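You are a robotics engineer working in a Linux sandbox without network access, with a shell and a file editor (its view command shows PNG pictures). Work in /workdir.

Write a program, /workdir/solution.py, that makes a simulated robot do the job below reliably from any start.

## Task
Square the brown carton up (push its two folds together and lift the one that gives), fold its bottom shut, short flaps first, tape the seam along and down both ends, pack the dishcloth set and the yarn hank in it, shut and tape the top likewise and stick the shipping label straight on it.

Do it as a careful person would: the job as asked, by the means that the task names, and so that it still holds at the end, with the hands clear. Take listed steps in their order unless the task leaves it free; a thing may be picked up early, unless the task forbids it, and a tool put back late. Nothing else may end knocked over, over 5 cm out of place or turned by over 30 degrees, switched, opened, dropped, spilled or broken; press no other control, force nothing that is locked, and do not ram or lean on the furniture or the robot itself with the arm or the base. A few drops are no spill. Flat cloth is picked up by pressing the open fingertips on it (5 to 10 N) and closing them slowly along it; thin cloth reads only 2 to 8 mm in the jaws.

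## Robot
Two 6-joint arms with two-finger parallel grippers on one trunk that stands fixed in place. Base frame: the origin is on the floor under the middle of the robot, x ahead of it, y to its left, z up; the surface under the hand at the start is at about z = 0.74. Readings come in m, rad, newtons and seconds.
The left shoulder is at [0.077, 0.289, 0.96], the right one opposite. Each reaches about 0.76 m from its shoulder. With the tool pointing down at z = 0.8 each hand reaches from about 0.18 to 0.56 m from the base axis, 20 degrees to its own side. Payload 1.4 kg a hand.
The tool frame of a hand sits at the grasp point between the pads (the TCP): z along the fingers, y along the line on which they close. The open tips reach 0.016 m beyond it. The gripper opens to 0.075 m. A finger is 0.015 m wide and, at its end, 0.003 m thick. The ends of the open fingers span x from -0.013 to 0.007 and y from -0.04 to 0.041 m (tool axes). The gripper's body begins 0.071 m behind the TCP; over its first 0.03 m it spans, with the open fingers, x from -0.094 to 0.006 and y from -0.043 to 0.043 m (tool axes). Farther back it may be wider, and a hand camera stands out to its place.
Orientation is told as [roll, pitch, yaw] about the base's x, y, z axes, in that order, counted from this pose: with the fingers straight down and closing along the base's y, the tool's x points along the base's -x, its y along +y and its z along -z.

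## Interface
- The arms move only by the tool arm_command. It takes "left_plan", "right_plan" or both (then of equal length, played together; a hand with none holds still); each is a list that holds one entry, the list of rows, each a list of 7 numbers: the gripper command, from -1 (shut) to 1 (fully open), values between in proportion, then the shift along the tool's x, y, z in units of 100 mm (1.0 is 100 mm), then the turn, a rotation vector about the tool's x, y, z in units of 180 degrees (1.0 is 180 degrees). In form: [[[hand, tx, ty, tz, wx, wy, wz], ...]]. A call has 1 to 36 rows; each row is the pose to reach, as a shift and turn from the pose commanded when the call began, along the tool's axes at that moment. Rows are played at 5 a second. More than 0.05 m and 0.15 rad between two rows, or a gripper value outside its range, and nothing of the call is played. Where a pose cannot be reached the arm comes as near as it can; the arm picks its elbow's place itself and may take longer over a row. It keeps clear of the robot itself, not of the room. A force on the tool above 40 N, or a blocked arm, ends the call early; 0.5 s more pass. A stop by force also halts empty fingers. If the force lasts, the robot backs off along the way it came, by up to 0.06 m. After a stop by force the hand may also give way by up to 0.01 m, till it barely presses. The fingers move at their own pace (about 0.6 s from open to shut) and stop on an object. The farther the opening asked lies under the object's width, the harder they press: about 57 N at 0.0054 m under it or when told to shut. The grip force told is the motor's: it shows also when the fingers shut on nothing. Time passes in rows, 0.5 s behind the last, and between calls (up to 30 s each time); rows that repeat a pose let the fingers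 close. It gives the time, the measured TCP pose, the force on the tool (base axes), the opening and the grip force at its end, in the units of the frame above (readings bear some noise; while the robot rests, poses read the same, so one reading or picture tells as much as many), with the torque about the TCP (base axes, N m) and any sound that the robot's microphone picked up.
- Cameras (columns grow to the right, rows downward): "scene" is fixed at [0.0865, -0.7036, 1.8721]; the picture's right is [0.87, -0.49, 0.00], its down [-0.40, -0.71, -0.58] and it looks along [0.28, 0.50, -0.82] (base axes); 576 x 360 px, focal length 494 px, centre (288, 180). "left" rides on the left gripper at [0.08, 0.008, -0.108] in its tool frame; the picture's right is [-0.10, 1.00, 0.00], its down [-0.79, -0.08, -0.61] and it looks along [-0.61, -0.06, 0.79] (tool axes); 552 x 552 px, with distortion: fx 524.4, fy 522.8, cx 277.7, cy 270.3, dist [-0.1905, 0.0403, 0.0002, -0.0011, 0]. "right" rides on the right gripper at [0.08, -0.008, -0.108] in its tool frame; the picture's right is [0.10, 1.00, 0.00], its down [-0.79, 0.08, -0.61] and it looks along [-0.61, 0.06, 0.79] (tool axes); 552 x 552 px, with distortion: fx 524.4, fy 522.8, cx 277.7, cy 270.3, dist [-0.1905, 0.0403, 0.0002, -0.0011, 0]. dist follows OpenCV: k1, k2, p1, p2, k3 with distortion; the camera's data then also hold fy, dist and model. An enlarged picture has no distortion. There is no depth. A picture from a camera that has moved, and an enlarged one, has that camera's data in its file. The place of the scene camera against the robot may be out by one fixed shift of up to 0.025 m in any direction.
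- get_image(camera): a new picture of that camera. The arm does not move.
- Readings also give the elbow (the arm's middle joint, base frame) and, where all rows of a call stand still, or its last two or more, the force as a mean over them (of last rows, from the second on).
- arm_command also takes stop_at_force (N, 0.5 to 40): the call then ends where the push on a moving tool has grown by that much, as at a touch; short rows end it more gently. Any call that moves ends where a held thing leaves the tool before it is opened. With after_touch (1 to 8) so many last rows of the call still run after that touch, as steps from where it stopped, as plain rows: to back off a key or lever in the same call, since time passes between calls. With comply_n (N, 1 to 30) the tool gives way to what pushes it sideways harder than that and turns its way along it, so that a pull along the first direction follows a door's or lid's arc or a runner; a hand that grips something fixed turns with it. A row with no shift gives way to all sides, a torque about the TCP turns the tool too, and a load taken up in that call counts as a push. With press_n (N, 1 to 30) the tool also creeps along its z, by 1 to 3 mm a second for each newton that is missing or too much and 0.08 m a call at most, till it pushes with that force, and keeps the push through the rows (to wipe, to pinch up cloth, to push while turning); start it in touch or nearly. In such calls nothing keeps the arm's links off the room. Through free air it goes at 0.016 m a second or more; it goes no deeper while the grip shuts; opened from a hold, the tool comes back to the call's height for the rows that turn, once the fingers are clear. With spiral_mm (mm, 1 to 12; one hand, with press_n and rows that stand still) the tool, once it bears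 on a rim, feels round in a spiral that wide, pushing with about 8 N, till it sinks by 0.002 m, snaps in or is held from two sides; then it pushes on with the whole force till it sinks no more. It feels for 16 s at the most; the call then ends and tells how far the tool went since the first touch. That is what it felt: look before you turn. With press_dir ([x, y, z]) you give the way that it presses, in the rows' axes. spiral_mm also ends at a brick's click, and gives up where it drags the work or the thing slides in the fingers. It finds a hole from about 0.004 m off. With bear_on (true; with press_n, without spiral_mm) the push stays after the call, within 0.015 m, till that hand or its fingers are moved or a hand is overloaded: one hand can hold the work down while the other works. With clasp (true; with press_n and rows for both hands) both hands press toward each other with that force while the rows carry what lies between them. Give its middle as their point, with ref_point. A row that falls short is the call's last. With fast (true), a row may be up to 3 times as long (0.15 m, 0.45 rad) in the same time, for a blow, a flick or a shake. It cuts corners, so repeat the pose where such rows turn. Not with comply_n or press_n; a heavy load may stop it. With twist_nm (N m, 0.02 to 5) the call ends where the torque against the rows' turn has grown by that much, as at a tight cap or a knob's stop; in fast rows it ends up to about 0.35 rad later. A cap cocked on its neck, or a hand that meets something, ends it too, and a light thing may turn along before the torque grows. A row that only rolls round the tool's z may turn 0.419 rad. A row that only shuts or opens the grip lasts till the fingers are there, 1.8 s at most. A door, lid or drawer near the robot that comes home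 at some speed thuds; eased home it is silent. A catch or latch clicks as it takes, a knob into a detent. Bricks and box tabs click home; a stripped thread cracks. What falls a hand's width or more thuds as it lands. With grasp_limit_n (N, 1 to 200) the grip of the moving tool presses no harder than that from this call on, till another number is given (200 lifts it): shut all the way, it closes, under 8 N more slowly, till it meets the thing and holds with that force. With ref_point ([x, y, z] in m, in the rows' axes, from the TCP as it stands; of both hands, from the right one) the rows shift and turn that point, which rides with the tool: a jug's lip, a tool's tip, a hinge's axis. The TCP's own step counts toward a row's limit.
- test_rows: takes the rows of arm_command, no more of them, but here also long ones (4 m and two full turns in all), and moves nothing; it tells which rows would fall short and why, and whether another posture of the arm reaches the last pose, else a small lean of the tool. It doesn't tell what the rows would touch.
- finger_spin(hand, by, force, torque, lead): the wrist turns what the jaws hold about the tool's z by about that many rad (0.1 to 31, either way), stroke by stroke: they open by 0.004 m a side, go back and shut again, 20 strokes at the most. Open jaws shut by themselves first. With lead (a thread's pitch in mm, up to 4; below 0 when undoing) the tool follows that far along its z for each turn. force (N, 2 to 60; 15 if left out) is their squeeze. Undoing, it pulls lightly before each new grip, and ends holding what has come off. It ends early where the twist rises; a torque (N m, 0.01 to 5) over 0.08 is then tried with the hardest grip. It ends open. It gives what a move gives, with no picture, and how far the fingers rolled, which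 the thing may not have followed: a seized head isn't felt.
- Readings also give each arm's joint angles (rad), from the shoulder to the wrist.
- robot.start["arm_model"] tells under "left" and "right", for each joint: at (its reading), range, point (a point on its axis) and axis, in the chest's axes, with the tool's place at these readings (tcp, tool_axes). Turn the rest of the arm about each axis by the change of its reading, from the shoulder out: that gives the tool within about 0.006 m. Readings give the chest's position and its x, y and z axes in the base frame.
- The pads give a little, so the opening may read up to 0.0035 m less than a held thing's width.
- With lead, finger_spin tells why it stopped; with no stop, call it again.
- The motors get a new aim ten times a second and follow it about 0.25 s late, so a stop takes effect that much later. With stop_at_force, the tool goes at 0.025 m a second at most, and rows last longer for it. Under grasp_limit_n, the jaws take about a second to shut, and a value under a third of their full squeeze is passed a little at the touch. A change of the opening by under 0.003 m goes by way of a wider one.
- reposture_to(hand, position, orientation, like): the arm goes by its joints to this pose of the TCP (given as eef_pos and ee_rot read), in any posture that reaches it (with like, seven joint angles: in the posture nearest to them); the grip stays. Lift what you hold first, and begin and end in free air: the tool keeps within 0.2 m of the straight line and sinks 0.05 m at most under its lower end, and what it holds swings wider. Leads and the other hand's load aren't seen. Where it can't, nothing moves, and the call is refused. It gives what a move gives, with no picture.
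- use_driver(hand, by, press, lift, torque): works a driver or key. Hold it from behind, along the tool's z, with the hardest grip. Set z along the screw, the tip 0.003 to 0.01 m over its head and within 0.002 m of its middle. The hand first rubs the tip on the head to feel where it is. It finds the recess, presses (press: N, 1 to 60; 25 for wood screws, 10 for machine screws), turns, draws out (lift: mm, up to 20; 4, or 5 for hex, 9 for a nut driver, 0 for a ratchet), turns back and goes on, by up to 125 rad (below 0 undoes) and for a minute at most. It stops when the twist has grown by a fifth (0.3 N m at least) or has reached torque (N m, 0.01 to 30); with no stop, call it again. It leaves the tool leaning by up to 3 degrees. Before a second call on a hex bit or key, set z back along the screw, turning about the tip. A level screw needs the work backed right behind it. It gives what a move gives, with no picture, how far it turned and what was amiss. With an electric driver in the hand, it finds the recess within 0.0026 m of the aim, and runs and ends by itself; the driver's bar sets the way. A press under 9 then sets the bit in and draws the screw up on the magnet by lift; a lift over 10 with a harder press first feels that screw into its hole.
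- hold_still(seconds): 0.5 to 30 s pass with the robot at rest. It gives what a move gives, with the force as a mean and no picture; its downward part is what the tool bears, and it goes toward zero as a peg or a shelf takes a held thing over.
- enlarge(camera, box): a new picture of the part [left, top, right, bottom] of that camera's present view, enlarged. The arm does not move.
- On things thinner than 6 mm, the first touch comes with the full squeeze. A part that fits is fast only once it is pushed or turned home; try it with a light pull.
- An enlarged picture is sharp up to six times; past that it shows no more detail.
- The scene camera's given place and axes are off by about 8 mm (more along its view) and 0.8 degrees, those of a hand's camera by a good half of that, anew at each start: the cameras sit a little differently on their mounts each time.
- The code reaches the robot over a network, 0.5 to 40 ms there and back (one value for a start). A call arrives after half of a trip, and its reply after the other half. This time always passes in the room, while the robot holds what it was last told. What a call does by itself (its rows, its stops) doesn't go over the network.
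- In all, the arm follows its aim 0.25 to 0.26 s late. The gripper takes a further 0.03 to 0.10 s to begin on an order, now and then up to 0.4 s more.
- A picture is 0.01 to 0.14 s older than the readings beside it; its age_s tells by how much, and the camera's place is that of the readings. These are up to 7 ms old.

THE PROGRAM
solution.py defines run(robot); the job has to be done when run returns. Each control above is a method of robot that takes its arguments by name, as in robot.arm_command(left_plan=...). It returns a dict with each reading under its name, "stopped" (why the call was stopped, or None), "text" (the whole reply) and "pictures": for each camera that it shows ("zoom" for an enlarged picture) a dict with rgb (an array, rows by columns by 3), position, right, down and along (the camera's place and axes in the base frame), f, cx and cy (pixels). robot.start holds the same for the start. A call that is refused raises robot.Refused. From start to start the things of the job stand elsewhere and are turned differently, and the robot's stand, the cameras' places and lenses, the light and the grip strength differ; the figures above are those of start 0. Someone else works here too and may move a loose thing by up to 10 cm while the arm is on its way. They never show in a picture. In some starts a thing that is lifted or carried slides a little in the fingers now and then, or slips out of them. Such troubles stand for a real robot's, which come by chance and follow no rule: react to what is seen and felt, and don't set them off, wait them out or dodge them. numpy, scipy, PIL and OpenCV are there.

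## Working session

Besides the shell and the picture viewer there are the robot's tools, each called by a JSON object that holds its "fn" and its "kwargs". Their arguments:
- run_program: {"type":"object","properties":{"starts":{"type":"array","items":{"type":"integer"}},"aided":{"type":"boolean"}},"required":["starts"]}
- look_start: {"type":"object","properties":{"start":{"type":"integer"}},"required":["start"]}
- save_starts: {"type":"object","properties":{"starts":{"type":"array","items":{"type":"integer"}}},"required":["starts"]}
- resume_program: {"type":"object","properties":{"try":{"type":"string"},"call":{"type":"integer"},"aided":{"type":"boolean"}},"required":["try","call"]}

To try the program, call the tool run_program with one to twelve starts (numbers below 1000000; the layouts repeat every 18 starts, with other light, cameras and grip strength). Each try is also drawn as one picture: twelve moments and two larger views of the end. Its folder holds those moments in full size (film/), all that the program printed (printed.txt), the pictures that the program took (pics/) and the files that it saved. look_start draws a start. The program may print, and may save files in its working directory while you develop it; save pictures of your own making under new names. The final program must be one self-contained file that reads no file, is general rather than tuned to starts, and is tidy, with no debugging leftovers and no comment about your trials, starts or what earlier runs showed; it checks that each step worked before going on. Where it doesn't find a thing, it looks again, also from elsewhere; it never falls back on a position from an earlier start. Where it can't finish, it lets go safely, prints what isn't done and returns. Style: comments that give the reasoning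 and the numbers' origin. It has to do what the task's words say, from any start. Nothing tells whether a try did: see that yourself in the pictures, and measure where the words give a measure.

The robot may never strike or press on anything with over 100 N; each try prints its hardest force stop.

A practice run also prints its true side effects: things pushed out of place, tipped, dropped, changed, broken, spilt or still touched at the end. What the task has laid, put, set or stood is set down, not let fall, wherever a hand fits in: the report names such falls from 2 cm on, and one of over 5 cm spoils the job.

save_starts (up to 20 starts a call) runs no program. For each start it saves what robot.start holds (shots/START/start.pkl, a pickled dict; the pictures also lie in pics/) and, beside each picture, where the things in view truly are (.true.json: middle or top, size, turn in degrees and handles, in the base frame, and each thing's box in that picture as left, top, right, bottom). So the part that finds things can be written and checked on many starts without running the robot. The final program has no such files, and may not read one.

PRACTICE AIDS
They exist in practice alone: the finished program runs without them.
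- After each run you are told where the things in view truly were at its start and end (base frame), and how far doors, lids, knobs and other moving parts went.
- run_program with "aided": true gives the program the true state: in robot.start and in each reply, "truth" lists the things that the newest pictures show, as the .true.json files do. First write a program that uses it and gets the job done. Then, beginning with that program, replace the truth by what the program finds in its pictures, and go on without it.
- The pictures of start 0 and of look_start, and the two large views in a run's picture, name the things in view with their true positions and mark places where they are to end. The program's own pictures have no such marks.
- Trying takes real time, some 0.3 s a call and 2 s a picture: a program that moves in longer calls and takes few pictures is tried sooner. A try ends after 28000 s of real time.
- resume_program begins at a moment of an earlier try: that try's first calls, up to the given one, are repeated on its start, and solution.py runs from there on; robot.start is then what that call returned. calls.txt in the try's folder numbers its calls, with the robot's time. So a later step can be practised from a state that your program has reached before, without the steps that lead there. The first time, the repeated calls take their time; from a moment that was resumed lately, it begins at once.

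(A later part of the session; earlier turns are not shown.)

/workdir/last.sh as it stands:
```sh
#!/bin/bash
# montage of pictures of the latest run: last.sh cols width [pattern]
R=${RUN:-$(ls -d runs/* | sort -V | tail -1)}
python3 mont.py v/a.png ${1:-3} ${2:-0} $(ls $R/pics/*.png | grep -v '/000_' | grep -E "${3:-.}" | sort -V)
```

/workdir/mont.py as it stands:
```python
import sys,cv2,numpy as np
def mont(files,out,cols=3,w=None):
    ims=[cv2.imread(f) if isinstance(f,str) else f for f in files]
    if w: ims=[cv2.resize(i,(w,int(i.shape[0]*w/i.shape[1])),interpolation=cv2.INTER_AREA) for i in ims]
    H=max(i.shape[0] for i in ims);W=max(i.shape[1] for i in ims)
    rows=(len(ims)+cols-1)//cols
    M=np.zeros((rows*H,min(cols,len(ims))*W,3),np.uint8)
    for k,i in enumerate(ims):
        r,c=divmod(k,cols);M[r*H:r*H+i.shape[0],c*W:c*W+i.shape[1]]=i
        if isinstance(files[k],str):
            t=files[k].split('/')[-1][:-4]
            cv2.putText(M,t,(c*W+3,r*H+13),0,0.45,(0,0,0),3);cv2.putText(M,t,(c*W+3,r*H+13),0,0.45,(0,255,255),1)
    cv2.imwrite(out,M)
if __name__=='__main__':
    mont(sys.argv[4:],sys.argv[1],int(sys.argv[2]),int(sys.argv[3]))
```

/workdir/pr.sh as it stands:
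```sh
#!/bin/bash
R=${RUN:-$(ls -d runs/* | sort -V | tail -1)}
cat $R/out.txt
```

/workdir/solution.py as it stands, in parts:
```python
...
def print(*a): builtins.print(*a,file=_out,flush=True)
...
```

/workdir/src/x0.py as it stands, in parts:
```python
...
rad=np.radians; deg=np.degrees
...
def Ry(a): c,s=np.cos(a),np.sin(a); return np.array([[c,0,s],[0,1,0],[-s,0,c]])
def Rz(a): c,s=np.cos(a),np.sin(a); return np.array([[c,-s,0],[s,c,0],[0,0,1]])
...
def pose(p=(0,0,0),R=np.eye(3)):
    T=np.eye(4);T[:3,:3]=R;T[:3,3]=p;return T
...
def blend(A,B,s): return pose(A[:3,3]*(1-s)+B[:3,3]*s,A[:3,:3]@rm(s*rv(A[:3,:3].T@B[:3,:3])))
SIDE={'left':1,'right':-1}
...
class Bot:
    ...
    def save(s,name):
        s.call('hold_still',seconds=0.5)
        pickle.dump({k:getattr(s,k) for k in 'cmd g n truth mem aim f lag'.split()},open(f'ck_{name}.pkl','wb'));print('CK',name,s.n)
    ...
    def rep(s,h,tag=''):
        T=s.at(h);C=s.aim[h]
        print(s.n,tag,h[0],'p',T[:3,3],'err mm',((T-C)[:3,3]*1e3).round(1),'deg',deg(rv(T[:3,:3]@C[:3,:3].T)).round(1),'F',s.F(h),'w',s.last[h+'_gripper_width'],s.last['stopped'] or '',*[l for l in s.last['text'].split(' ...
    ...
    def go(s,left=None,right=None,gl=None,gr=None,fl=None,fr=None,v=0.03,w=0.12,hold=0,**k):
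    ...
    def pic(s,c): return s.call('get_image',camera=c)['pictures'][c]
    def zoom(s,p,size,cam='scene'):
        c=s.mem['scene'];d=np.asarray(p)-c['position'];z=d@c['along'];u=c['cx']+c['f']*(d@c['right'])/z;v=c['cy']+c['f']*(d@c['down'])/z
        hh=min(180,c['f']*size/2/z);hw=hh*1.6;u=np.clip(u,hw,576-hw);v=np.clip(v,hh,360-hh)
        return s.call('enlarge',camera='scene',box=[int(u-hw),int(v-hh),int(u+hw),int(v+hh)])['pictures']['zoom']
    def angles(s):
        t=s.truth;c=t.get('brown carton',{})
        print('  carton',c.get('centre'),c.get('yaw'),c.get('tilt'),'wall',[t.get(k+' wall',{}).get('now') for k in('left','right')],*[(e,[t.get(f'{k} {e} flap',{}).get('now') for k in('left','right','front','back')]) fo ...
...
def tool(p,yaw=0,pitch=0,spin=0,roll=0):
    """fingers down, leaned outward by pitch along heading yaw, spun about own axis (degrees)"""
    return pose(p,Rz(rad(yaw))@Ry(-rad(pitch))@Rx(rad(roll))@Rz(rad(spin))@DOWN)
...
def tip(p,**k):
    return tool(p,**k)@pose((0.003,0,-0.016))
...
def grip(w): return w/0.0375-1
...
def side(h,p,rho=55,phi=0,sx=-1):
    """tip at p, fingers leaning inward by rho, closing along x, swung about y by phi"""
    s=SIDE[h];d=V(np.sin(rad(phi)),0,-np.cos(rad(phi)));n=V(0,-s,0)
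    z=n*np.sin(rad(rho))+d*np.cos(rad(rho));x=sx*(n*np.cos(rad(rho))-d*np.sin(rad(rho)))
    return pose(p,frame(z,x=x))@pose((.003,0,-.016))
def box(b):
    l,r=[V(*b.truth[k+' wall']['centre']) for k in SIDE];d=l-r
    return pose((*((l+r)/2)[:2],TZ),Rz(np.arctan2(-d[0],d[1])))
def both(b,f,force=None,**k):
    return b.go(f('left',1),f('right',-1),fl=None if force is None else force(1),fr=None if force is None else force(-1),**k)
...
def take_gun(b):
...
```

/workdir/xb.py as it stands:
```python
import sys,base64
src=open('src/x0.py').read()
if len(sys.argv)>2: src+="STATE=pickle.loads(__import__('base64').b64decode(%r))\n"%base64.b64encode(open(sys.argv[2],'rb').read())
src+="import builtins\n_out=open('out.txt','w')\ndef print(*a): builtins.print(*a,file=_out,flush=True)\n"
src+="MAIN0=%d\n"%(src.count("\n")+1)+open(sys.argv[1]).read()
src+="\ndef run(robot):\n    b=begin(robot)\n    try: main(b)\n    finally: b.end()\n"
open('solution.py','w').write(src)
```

```bash
cd /workdir && cat > exp/e10.py <<'E'
def main(b):
    b.zoom((.4,.04,.85),0.5)
    C=box(b);print(C);H=.178
    A=lambda z,x=-.02:C@pose((x,.06,H+z),Rz(rad(-15)))@side('left',(0,-.12,0),42,5,1)
    def pinch(h,e,a,out=0,rho=62): return C@pose((e*.0755,0,H),Ry(-e*rad(a)))@side(h,(0.001*e,SIDE[h]*(.08+out),.048),rho,0,1)
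    P=lambda a,out=0:pinch('right',1,a,out,58)
    both(b,lambda h,s:[C@tip((0,s*.2,.25),pitch=25,roll=-45*s),C@side(h,(0,s*.18,.25),55,20,1)],gl=-1,gr=grip(.05))
    b.go([A(.09,0),A(.06)],[P(4,.07),P(4,.05)])
    b.go(A(-.008),P(4),v=.01,hold=1);b.angles()
    b.go(gr=-1,hold=3)
    b.go(right=[P(20),P(45)],fr=(0,0,-3),v=.008)
    b.go([A(.04,-.025),A(.09,-.025)],[P(62),P(88)],fr=(0,0,-5),v=.012);b.angles()
    b.go(left=[C@side('left',(0,.18,.28),45,20,1),tip((.35,.3,1.0),pitch=25,roll=-30)],hold=10)
    b.go(right=P(52),v=.01);b.go(gr=grip(.025),hold=2);b.go(right=P(52,.06),v=.012);b.angles()
    C=box(b);D=pose((.40,.02,TZ),Rz(rad(-90)))
    N=lambda t,a,up=0,z=0:blend(C,D,t)@pose((-.0755,0,H+z),Ry(rad(a)))@side('right',(0,0,.05+up),38,0,-1)
    b.go(right=[C@tip((0,-.18,.28),pitch=30,roll=45),N(0,0,.05)],gr=grip(.05));b.go(right=N(0,0),v=.01);b.go(gr=-1,hold=3);b.rep('right')
    b.go(right=[N(t,0,0,.003) for t in np.linspace(0,1,7)],v=.015);b.angles()
    for a in (25,50,62,72):
        b.go(right=N(1,a),fr=(0,0,-5),v=.008);b.rep('right',a);b.angles()
    b.go(right=N(1,72),fr=(0,0,-5),hold=30);b.zoom((.4,.04,.85),0.4)
    b.go(right=N(1,45),v=.01);b.go(gr=grip(.02),hold=2);b.go(right=[N(1,43,.045),N(1,35,.08)],v=.012);b.angles()
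    b.go(right=tip((.35,-.2,1.02),pitch=20,roll=20,spin=40))
    b.zoom((.4,.04,.85),0.4);b.angles()
    b.save('lo')
    C=box(b)
    L=lambda z,x=0:C@side('right',(x,-.05,H+z),35,0)
    b.go(L(.09,-.005),gl=1)
    for z,f in ((.05,3),(.02,10),(0,18)):
        b.go(left=L(z,-z/10),v=.006,fl=(0,0,-f));b.rep('left');b.angles()
    b.go(gl=grip(.045),hold=2);b.go(fl=(0,0,-14))
    b.zoom((.4,.04,.85),0.4);b.angles();b.pic('left')
    take_gun(b)
    b.go(right=[tool((.42,-.28,1.05),pitch=45,spin=90),tool((.48,-.25,1.13),pitch=90,spin=0),tool((.55,-.12,1.13),yaw=70,pitch=90)],fr=(0,0,5))
    b.zoom((.4,-.1,.85),0.6);b.angles()
    b.save('held')
E
python3 xb.py exp/e10.py runs/022_start4/ck_sh.pkl; python3 dry.py
```

```text
WARN unreachable call 73 line [9] right [0.21 0.45 1.79 0.42 0.64 2.07] -0.01
WARN unreachable call 74 line [10] right [0.21 0.45 1.79 0.42 0.64 2.07] -0.01
WARN unreachable call 75 line [11] right [0.21 0.41 1.87 0.3  0.67 2.06] 0.0
WARN unreachable call 76 line [12] right [ 0.3   0.64  2.54 -1.59  0.95  1.59] -0.05
WARN unreachable call 97 line [28] left [0.86 1.06 0.24 2.3  2.   2.44] -0.76
WARN unreachable call 98 line [30] left [0.86 1.07 0.24 2.29 2.   2.44] -0.75
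WARN unreachable call 99 line [30] left [0.85 1.13 0.24 2.23 2.   2.44] -0.69
WARN unreachable call 100 line [30] left [0.85 1.18 0.24 2.17 2.   2.44] -0.64
WARN unreachable call 101 line [31] left [0.85 1.21 0.24 2.15 2.   2.43] -0.61
WARN unreachable call 102 line [31] left [0.85 1.21 0.24 2.15 2.   2.43] -0.61
```

{"fn": "resume_program", "kwargs": {"try": "022_start4", "call": 69, "aided": true}}

```text
start 4: the program ran to its end; ended at 201 s after 42 calls; force stops 0; side effects: parcel right bottom is still touched; tape gun is still touched; parcel back bottom is still touched; picture: runs/028_start4/film.png
truly, at the start (base frame, m): brown carton middle [0.463, 0.165, 0.742], turned -90.0 degrees; dishcloth set middle [0.412, 0.483, 0.765], turned -130.0 degrees; brown carton inside top [0.418, 0.165, 0.818], turned -90.0 degrees; yarn hank middle [0.565, 0.487, 0.766], turned -111.0 degrees; shipping label middle [0.588, -0.26, 0.815], turned -90.0 degrees; brown carton back bottom flap middle [0.374, 0.015, 0.751], turned to 0.0 degrees (shut 90.0, open 0.0); brown carton left bottom flap middle [0.378, 0.2, 0.748], turned to 0.0 degrees (shut 90.0, open 0.0); brown carton front bottom flap middle [0.374, 0.165, 0.742], turned to 0.0 degrees (shut 90.0, open 0.0); brown carton left wall middle [0.463, 0.2, 0.748], turned to 2.0 degrees (shut 90.0, open 0.0); brown carton back wall middle [0.463, 0.015, 0.751], turned to 178.0 degrees (shut 90.0, open 0.0); brown carton left top flap middle [0.548, 0.2, 0.748], turned to 0.0 degrees (shut 90.0, open 0.0); brown carton front top flap middle [0.552, 0.165, 0.742], turned to 0.0 degrees (shut 90.0, open 0.0); brown carton back top flap middle [0.552, 0.015, 0.751], turned to 0.0 degrees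 (shut 90.0, open 0.0); red tape gun middle [0.397, -0.284, 0.769], turned -80.0 degrees
truly, at the end (base frame, m): brown carton middle [0.369, 0.24, 0.877], turned -179.0 degrees; dishcloth set middle [0.412, 0.483, 0.765], turned -130.0 degrees; brown carton inside top [0.366, 0.155, 0.902], turned -179.0 degrees; yarn hank middle [0.576, 0.522, 0.766], turned -112.0 degrees; shipping label middle [0.588, -0.26, 0.815], turned -90.0 degrees; brown carton right bottom flap middle [0.293, 0.156, 0.882], turned to 108.3 degrees (shut 90.0, open 0.0); brown carton back bottom flap middle [0.364, 0.096, 0.924], turned to 41.5 degrees (shut 90.0, open 0.0); red tape gun middle [0.56, -0.127, 1.082], turned 117.0 degrees; brown carton back wall middle [0.376, 0.09, 0.842], turned to 90.1 degrees (shut 90.0, open 0.0); brown carton right wall middle [0.261, 0.164, 0.844], turned to 89.9 degrees (shut 90.0, open 0.0); brown carton front bottom flap middle [0.359, 0.196, 0.947], turned to 42.0 degrees (shut 90.0, open 0.0); brown carton back top flap middle [0.385, 0.069, 0.774], turned to -74.5 degrees (shut 90.0, open 0.0); brown carton left bottom flap middle [0.439, 0.154, 0.917], turned to 86.1 degrees (shut 90.0, open 0.0); brown carton left wall middle [0.483, 0.166, 0.875], turned to 89.9 degrees (shut 90.0, open 0.0); brown carton front top flap middle [0.381, 0.26, 0.792], turned to 1.2 degrees (shut 90.0, open 0.0); brown carton left top flap middle [0.494, 0.186, 0.793], turned to -0.1 degrees (shut 90.0, open 0.0)
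truly, parts that move: brown carton back bottom flap turns from 90 (shut) to 0 (open) degrees: 0 at the start, 0 to 78.2 on the way, 41.5 at the end; brown carton left bottom flap turns from 90 (shut) to 0 (open) degrees: 0 at the start, 0 to 99.2 on the way, 86.1 at the end; brown carton front bottom flap turns from 90 (shut) to 0 (open) degrees: 0 at the start, -2.4 to 87.6 on the way, 42 at the end; brown carton left wall turns from 90 (shut) to 0 (open) degrees: 2 at the start, 2 to 89.9 on the way, 89.9 at the end; brown carton back wall turns from 90 (shut) to 0 (open) degrees: 178 at the start, 90.1 to 178 on the way, 90.1 at the end; brown carton left top flap turns from 90 (shut) to 0 (open) degrees: 0 at the start, -0.1 to 1.2 on the way, -0.1 at the end; brown carton front top flap turns from 90 (shut) to 0 (open) degrees: 0 at the start, -1.5 to 9.1 on the way, 1.2 at the end; brown carton back top flap turns from 90 (shut) to 0 (open) degrees: 0 at the start, -87.2 to 1.2 on the way, -74.5 at the end
```

```bash
cd /workdir && ./pr.sh | grep -v WARN | cut -c1-200; ./last.sh 3 400
```

```text
[[ 0.9964  0.0849  0.      0.4035]
 [-0.0849  0.9964  0.      0.0425]
 [ 0.      0.      1.      0.74  ]
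 [ 0.      0.      0.      1.    ]]
  carton [0.325, 0.048, 0.866] -94.0 90 wall [87.6, 87.6] ('bottom', [98.6, 86.6, -2.4, 0.0]) ('top', [1.2, -0.0, 0.7, 1.2])
  carton [0.32, 0.052, 0.871] -94.0 87 wall [87.4, 87.4] ('bottom', [88.5, 89.4, -1.3, 78.2]) ('top', [1.2, -0.0, -1.5, 0.8])
  carton [0.32, 0.052, 0.866] -95.0 90 wall [87.4, 87.4] ('bottom', [83.8, 88.6, -1.3, 43.7]) ('top', [1.2, -0.0, 1.0, 1.1])
83  r p [0.319  0.0363 0.9761] err mm [-1.2 -0.4 -2.7] deg [-0.5 -0.1  0.3] F [1.3 0.4 1.5] w 0.0026 
  carton [0.403, 0.097, 0.872] 180.0 90 wall [87.4, 87.4] ('bottom', [83.7, 88.6, -0.7, 43.5]) ('top', [1.2, -0.0, 0.9, 1.1])
85 25 r p [0.3865 0.0688 0.972 ] err mm [-1.3 -1.  -1.1] deg [-0.2  0.1  0. ] F [1.7 1.5 6. ] w 0.0026 
  carton [0.404, 0.094, 0.871] 178.0 90 wall [89.2, 89.2] ('bottom', [84.7, 86.6, 24.1, 38.1]) ('top', [1.2, -0.0, 1.2, 1.1])
86 50 r p [0.3881 0.0443 0.9756] err mm [ 0.3 -4.7 18.5] deg [-1.  -1.6 -0.1] F [-0.9 -2.4 19.3] w 0.003 
  carton [0.407, 0.093, 0.889] 178.0 98 wall [89.5, 89.5] ('bottom', [86.1, 86.3, 38.4, 39.6]) ('top', [1.2, -0.0, 1.2, -13.2])
87 62 r p [0.3986 0.0428 0.9811] err mm [10.8  0.9 34.6] deg [ 3.8 -3.5 -1. ] F [-0.3 -6.4 20.2] w 0.003 
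  carton [0.414, 0.117, 0.916] -179.0 116 wall [88.0, 88.0] ('bottom', [88.0, 88.2, 38.1, 42.4]) ('top', [1.2, -0.0, 1.2, -62.7])
88 72 r p [0.3997 0.0388 0.9753] err mm [11.9  1.1 38.5] deg [ 5.9 -3.2 -1.2] F [ 0.4 -4.6 13.3] w 0.003 
  carton [0.414, 0.127, 0.929] -179.0 129 wall [88.0, 88.0] ('bottom', [88.1, 88.3, 38.2, 42.3]) ('top', [1.2, -0.0, 1.2, -86.9])
  carton [0.39, 0.16, 0.866] -174.0 92 wall [89.3, 89.3] ('bottom', [85.5, 86.9, 19.5, 42.3]) ('top', [-0.1, -1.3, 1.5, -49.0])
  carton [0.39, 0.16, 0.866] -174.0 92 wall [89.3, 89.3] ('bottom', [85.5, 86.9, 19.5, 42.3]) ('top', [-0.1, -1.3, 1.5, -49.0])
CK lo 96
98  l p [0.3362 0.0749 0.9902] err mm [ 1.5 -8.  10.8] deg [-1.9 -2.1 -0.3] F [-2.7 -3.4  9.6] w 0.0749 
  carton [0.392, 0.175, 0.866] -175.0 90 wall [89.9, 89.9] ('bottom', [86.4, 86.3, 44.0, 42.2]) ('top', [-0.1, -1.3, 9.1, -48.9])
99  l p [0.3318 0.0742 0.9376] err mm [ -3.2  -5.7 -11.8] deg [-0.1  0.6 -0.7] F [ 0.4 -0.1  5.2] w 0.0749 
  carton [0.39, 0.197, 0.866] -178.0 92 wall [89.5, 89.5] ('bottom', [89.6, 89.5, 87.6, 42.2]) ('top', [-0.1, -1.3, 1.3, -48.4])
100  l p [0.3093 0.0903 0.8939] err mm [-25.9  12.4 -35.5] deg [ 4.3  7.2 -1.1] F [-0.1 -3.8  6.1] w 0.0749 
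  carton [0.375, 0.219, 0.875] -180.0 100 wall [89.6, 89.6] ('bottom', [86.6, 115.4, 42.4, 49.4]) ('top', [-0.1, -1.3, 2.2, -62.1])
  carton [0.369, 0.239, 0.877] -179.0 104 wall [89.9, 89.9] ('bottom', [86.1, 108.5, 42.0, 41.7]) ('top', [-0.0, -1.3, 1.2, -75.0])
107  r p [ 0.3703 -0.2378  0.7589] err mm [-1.2 -0.5 -1.1] deg [-0.3  0.1  0.4] F [-0.3 -0.1  0.1] w 0.0218 
  gun  [0.397, -0.284, 0.769] -80.0 0 in tool c [ 0.0503 -0.0179 -0.0099] h [-0.0434 -0.0005 -0.0103] ['red tape gun']
  carton [0.369, 0.24, 0.877] -179.0 103 wall [89.9, 89.9] ('bottom', [86.1, 108.3, 42.0, 41.5]) ('top', [-0.0, -1.3, 1.2, -74.6])
CK held 111
```

View /workdir/v/a.png

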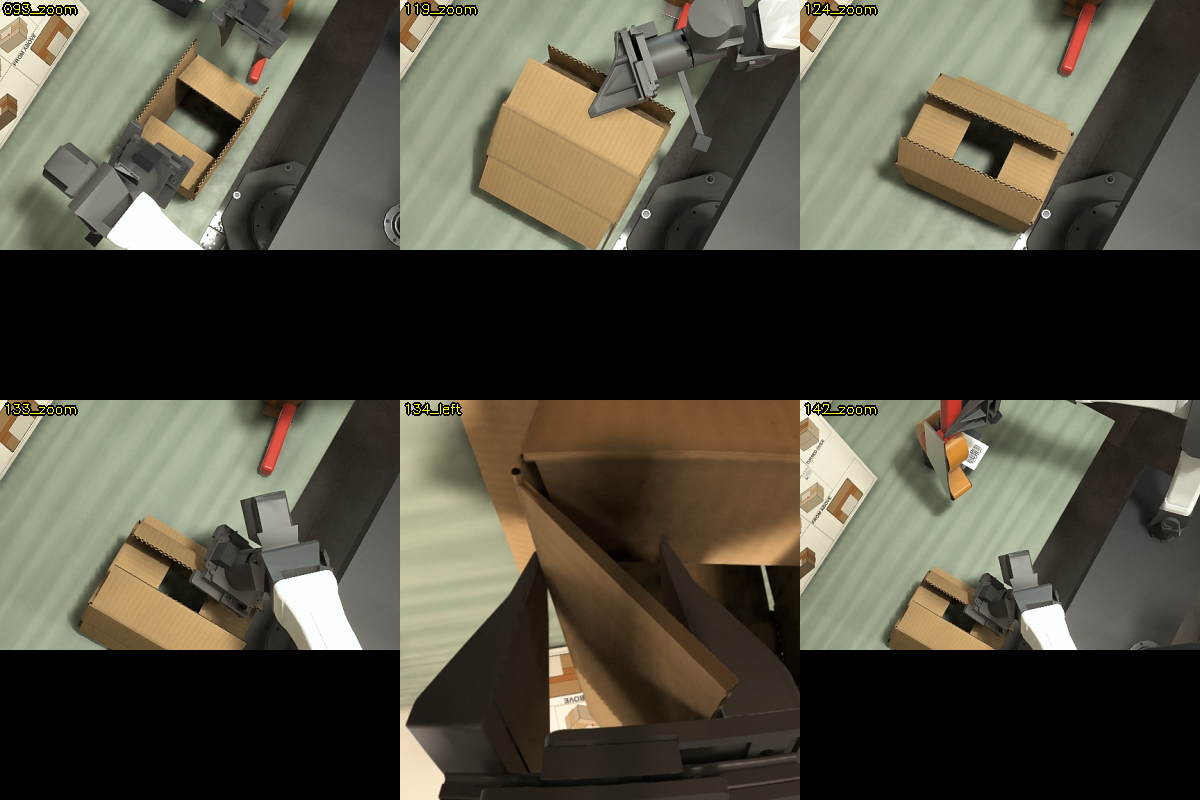

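```bash
cd /workdir && ls && cat src/x0.py
```

```text
dry.py
exp
last.sh
mont.py
ortho.py
pics
pr.sh
runs
shots
solution.py
src
start0
v
xb.py
# exploration library (development only)
import numpy as np, cv2, pickle
from scipy.spatial.transform import Rotation as Rot
np.set_printoptions(precision=4,suppress=True,linewidth=200)
DOWN=np.diag([-1.,1,-1]); TZ=0.74
rad=np.radians; deg=np.degrees
def Rx(a): c,s=np.cos(a),np.sin(a); return np.array([[1,0,0],[0,c,-s],[0,s,c]])
def Ry(a): c,s=np.cos(a),np.sin(a); return np.array([[c,0,s],[0,1,0],[-s,0,c]])
def Rz(a): c,s=np.cos(a),np.sin(a); return np.array([[c,-s,0],[s,c,0],[0,0,1]])
def V(*a): return np.array(a,float)
def unit(v): v=np.asarray(v,float); return v/np.linalg.norm(v)
def pose(p=(0,0,0),R=np.eye(3)):
    T=np.eye(4);T[:3,:3]=R;T[:3,3]=p;return T
def inv(T): return pose(-T[:3,:3].T@T[:3,3],T[:3,:3].T)
def ap(T,p): return np.asarray(p,float)@T[:3,:3].T+T[:3,3]
def rv(R): return Rot.from_matrix(R).as_rotvec()
def rm(v): return Rot.from_rotvec(v).as_matrix()
def frame(z,x=None,y=None):
    z=unit(z)
    if x is not None: x=unit(x-z*np.dot(x,z)); y=np.cross(z,x)
    else: y=unit(y-z*np.dot(y,z)); x=np.cross(y,z)
    return np.column_stack([x,y,z])
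def sh(T,d): T=T.copy();T[:3,3]+=d;return T
def blend(A,B,s): return pose(A[:3,3]*(1-s)+B[:3,3]*s,A[:3,:3]@rm(s*rv(A[:3,:3].T@B[:3,:3])))
SIDE={'left':1,'right':-1}
R0=np.array([[0,0,1.],[0,1,0],[-1,0,0]])
LO=V(-2.583,-1.536,0.035,-1.536,0.035,-2.059);HI=V(3.019,2.059,3.054,1.536,3.107,2.059)
def fk(h,q,pts=False):
    s=SIDE[h];R=Rz(-s*q[0]);p1=V(.06,.3*s,.96)+R@V(.02,0,0)
    R=R@Ry(q[1]);p2=p1+R@V(0,0,.264)
    R=R@Ry(q[2]-np.pi/2);p3=p2+R@V(.245,0,.06)
    R=R@Ry(q[3]);p4=p3+R@V(.074,0,0)
    R=R@Rz(s*(q[4]-np.pi/2))@Rx(-s*q[5])@R0
    T=pose(p4+R@V(.044,0,.1663),R)
    return (T,[p1,p2,p3,p4]) if pts else T
def ik(h,T):
    s=SIDE[h];W=ap(T,(-.044,0,-.1663))-V(.06,.3*s,.96)
    psi=np.arctan2(W[1],W[0]);M=Rz(-psi)@T[:3,:3]@R0.T
    a5=np.arcsin(np.clip(M[1,0],-1,1));th=np.arctan2(-M[2,0],M[0,0]);a6=np.arctan2(-M[1,2],M[1,1])
    if th<-2: th+=2*np.pi
    r=np.hypot(W[0],W[1])-.02-.074*np.cos(th);z=W[2]+.074*np.sin(th)
    l1,l2=.264,np.hypot(.245,.06);d=np.hypot(r,z)
    c=(d*d-l1*l1-l2*l2)/(2*l1*l2);e=np.arccos(np.clip(c,-1,1))
    q2=np.arctan2(r,z)-np.arctan2(l2*np.sin(e),l1+l2*np.cos(e));q3=e+np.arctan2(.06,.245)
    q=V(-s*psi,q2,q3,th-q2-q3+np.pi/2,np.pi/2+s*a5,-s*a6)
    return q,min((q-LO).min(),(HI-q).min(),(l1+l2-d)*10)
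KP=V(80,80,80,14,12,10);DEAD=V(6,11,10,7,9,9)/1000
class Bot:
    def __init__(s,robot,state=None):
        s.r=robot;s.last=robot.start;s.n=0;s.truth={};s.log=[]
        s.note(robot.start)
        if state: t=s.truth;s.__dict__.update(state);s.truth.update(t)
        else: s.cmd={h:s.at(h) for h in SIDE};s.g={h:1. for h in SIDE};s.mem={};s.aim=dict(s.cmd);s.f={h:np.zeros(3) for h in SIDE};s.lag={h:np.zeros(6) for h in SIDE}
    def note(s,r):
        if 'left_eef_pos' in r: s.last=r
        for t in r.get('truth') or []: s.truth[t['name'].replace('brown carton ','')]=t
        s.log.append((s.n,{k:v for k,v in r.items() if k!='pictures'},{h:T.copy() for h,T in getattr(s,'cmd',{}).items()}))
    def call(s,name,**k):
        s.n+=1
        r=getattr(s.r,name)(**k);s.note(r);return r
    def save(s,name):
        s.call('hold_still',seconds=0.5)
        pickle.dump({k:getattr(s,k) for k in 'cmd g n truth mem aim f lag'.split()},open(f'ck_{name}.pkl','wb'));print('CK',name,s.n)
    def end(s): pickle.dump(s.log,open('log.pkl','wb'))
    def at(s,h): return pose(s.last[h+'_eef_pos'],Rot.from_euler('xyz',s.last[h+'_ee_rot']).as_matrix()@DOWN)
    def F(s,h): return V(*s.last[h+'_force'])
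    def rep(s,h,tag=''):
        T=s.at(h);C=s.aim[h]
        print(s.n,tag,h[0],'p',T[:3,3],'err mm',((T-C)[:3,3]*1e3).round(1),'deg',deg(rv(T[:3,:3]@C[:3,:3].T)).round(1),'F',s.F(h),'w',s.last[h+'_gripper_width'],s.last['stopped'] or '',*[l for l in s.last['text'].split('\n') if 'sound' in l or 'heard' in l or 'short' in l])
    def jump(s,h,T):
        q,m=ik(h,T)
        if m<0: print('unreachable',h,q,m);return False
        try: s.call('reposture_to',hand=h,position=T[:3,3].tolist(),orientation=Rot.from_matrix(T[:3,:3]@DOWN).as_euler('xyz').tolist())
        except s.r.Refused as e: print('refused',e);return False
        s.aim[h]=s.cmd[h]=T.copy();s.f[h]=np.zeros(3);return True
    def go(s,left=None,right=None,gl=None,gr=None,fl=None,fr=None,v=0.03,w=0.12,hold=0,**k):
        P={h:([p] if isinstance(p,np.ndarray) and p.ndim==2 else list(p)) for h,p in(('left',left),('right',right)) if p is not None}
        n=max([len(p) for p in P.values()]+[1]);Fs={}
        for h,g,f in(('left',gl,fl),('right',gr,fr)):
            if g is not None: s.g[h]=g
            if h not in P and (g is not None or f is not None):
                P[h]=[s.aim[h]]*n
                if f is None: f=s.f[h]
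            if h in P: Fs[h]=np.broadcast_to(np.zeros(3) if f is None else np.asarray(f,float),(n,3))
        rows={h:[] for h in P};cur={h:(s.aim[h],s.f[h]) for h in P}
        for i in range(n):
            m=max(max(np.linalg.norm((P[h][i]-cur[h][0])[:3,3])/v,np.linalg.norm(rv(cur[h][0][:3,:3].T@P[h][i][:3,:3]))/w,np.linalg.norm(Fs[h][i]-cur[h][1])/4) for h in P)
            m=max(1,int(np.ceil(m-1e-6)))
            for h in P: rows[h]+=[(blend(cur[h][0],P[h][i],(j+1)/m),cur[h][1]+(Fs[h][i]-cur[h][1])*(j+1)/m) for j in range(m)];cur[h]=(P[h][i],Fs[h][i])
        C={}
        for h in P:
            rows[h]+=[cur[h]]*hold;C[h]=[];q0=ik(h,s.aim[h])[0];bad=None
            for T,f in rows[h]:
                q,m=ik(h,T)
                if m<0.02 and (not bad or m<bad[1]): bad=q.round(2),round(m,2)
                s.lag[h]=np.clip(s.lag[h]+(q-q0)/0.006,-1,1);q0=q
                C[h].append(fk(h,np.clip(q+DEAD*s.lag[h]+jac(h,q)[:3].T@f/KP,LO+.002,HI-.002)))
            if bad: print('WARN unreachable call',s.n+1,'line',[f.lineno-MAIN0 for f in __import__('traceback').extract_stack() if f.name=='main'],h,*bad)
        i=0
        while i<len(rows[h]):
            pv={h:C[h][i-1] if i else s.cmd[h] for h in P}
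            if any(np.linalg.norm((C[h][i]-pv[h])[:3,3])>.048 or np.linalg.norm(rv(C[h][i][:3,:3].T@pv[h][:3,:3]))>.145 for h in P):
                for h in P: C[h].insert(i,blend(pv[h],C[h][i],.5));rows[h].insert(i,rows[h][i])
            else: i+=1
        N=len(rows[h])
        for a in range(0,N,36):
            pl={}
            for h in P:
                I=inv(s.cmd[h]);pl[h+'_plan']=[[[float(s.g[h]),*((I@T)[:3,3]*10).tolist(),*(rv((I@T)[:3,:3])/np.pi).tolist()] for T in C[h][a:a+36]]]
            r=s.call('arm_command',**pl,**k)
            for h in P: s.cmd[h]=C[h][a:a+36][-1];s.aim[h],s.f[h]=rows[h][a:a+36][-1]
            if r['stopped']:
                print('STOP',s.n,r['stopped'])
                for h in P: s.aim[h]=s.cmd[h]=s.at(h);s.f[h]=np.zeros(3)
                break
        return r
    def pic(s,c): return s.call('get_image',camera=c)['pictures'][c]
    def zoom(s,p,size,cam='scene'):
        c=s.mem['scene'];d=np.asarray(p)-c['position'];z=d@c['along'];u=c['cx']+c['f']*(d@c['right'])/z;v=c['cy']+c['f']*(d@c['down'])/z
        hh=min(180,c['f']*size/2/z);hw=hh*1.6;u=np.clip(u,hw,576-hw);v=np.clip(v,hh,360-hh)
        return s.call('enlarge',camera='scene',box=[int(u-hw),int(v-hh),int(u+hw),int(v+hh)])['pictures']['zoom']
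    def angles(s):
        t=s.truth;c=t.get('brown carton',{})
        print('  carton',c.get('centre'),c.get('yaw'),c.get('tilt'),'wall',[t.get(k+' wall',{}).get('now') for k in('left','right')],*[(e,[t.get(f'{k} {e} flap',{}).get('now') for k in('left','right','front','back')]) for e in('bottom','top')])
def begin(robot):
    b=Bot(robot,STATE)
    if not STATE: b.mem['scene']={k:v for k,v in robot.start['pictures']['scene'].items() if k!='rgb'}
    return b
def tool(p,yaw=0,pitch=0,spin=0,roll=0):
    """fingers down, leaned outward by pitch along heading yaw, spun about own axis (degrees)"""
    return pose(p,Rz(rad(yaw))@Ry(-rad(pitch))@Rx(rad(roll))@Rz(rad(spin))@DOWN)
STATE=None
def jac(h,q):
    T=fk(h,q);J=np.zeros((6,6))
    for j in range(6):
        d=q.copy();d[j]+=1e-5;U=fk(h,d);J[:3,j]=(U-T)[:3,3]/1e-5;D=U[:3,:3]@T[:3,:3].T;J[3:,j]=V(D[2,1],D[0,2],D[1,0])/1e-5
    return J
def tip(p,**k):
    return tool(p,**k)@pose((0.003,0,-0.016))
def reach(h,T,margin=0.15):
    """lean the tool away from the shoulder about its tip till it is reachable"""
    p=ap(T,(-.003,0,.016));d=p-V(.06,.3*SIDE[h],0);ax=unit(V(d[1],-d[0],0))
    for a in range(0,70,2):
        R=rm(ax*rad(a));U=pose(p+R@(T[:3,3]-p),R@T[:3,:3])
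        if ik(h,U)[1]>margin: return U
    return T
def flat_frame(b):
    t=b.truth['brown carton'];return pose((*t['centre'][:2],TZ),Rz(rad(t['yaw']+90)))
def grip(w): return w/0.0375-1
def wall(b): return b.truth['left wall']['now'],b.truth['brown carton']['tilt']
def side(h,p,rho=55,phi=0,sx=-1):
    """tip at p, fingers leaning inward by rho, closing along x, swung about y by phi"""
    s=SIDE[h];d=V(np.sin(rad(phi)),0,-np.cos(rad(phi)));n=V(0,-s,0)
    z=n*np.sin(rad(rho))+d*np.cos(rad(rho));x=sx*(n*np.cos(rad(rho))-d*np.sin(rad(rho)))
    return pose(p,frame(z,x=x))@pose((.003,0,-.016))
def box(b):
    l,r=[V(*b.truth[k+' wall']['centre']) for k in SIDE];d=l-r
    return pose((*((l+r)/2)[:2],TZ),Rz(np.arctan2(-d[0],d[1])))
def both(b,f,force=None,**k):
    return b.go(f('left',1),f('right',-1),fl=None if force is None else force(1),fr=None if force is None else force(-1),**k)
def tumble(b,C,D,z0,z1,turn=90,off=(0,0),sxs=(1,-1)):
    def B(t,up=0):
        a=t*rad(turn);return blend(C,D,t)@pose((0,0,z0*np.cos(a)+z1*abs(np.sin(a))+up),Ry(a))
    par={}
    for h,s in SIDE.items():
        c=[(min(ik(h,B(t,.02)@side(h,(off[0],s*g,off[1]),rho,phi,sx))[1] for t in (0,.5,1) for g in(.113,.145)),rho,phi,sx) for rho,sx in((55,1),(60,-1)) if sx in sxs for phi in range(-60,90,3)]
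        par[h]=max(c);print(h,par[h])
    at=lambda h,s,t,gap=0,up=0:B(t,up)@side(h,(off[0],s*(.113+gap),off[1]),*par[h][1:])
    both(b,lambda h,s:at(h,s,0,.03,.07),gl=grip(.06),gr=grip(.06))
    both(b,lambda h,s:[at(h,s,0,.03),at(h,s,0,.015)],v=.02)
    F=lambda s:C[:3,:3]@(0,-7*s,0)
    both(b,lambda h,s:at(h,s,0),F,v=.005,hold=1);b.rep('left');b.rep('right');b.angles()
    both(b,lambda h,s:[at(h,s,t,0,.02) for t in np.linspace(0,1,10)],F,v=.015,w=.08);b.rep('left');b.rep('right');b.angles()
    both(b,lambda h,s:at(h,s,1,0,-.003),F,v=.005);b.angles()
    both(b,lambda h,s:[at(h,s,1,0,-.003),at(h,s,1,.035)],v=.01);b.angles()
def gun(b,tag=''):
    t=b.truth['red tape gun'];T=b.at('right')
    print('  gun',tag,t['centre'],t['yaw'],t['tilt'],'in tool c',ap(inv(T),t['centre']),'h',ap(inv(T),t['handles'][0]),[k for k in b.truth if 'tape' in k])
ROLLER=pose((0.192,0.0335,-0.009))
def take_gun(b):
    t=b.truth['red tape gun'];yaw=t['yaw'];u=V(np.cos(rad(yaw)),np.sin(rad(yaw)),0)
    p=V(*t['handles'][0])+u*0.04
    G=lambda z:tip((p[0],p[1],TZ+z),spin=yaw+180)
    b.go(right=G(.15),gr=0.5)
    b.go(right=G(0.004),v=.012,hold=2)
    b.go(gr=-1,hold=4);b.rep('right');gun(b)
    b.go(right=G(.2),v=.012,fr=(0,0,5))
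```

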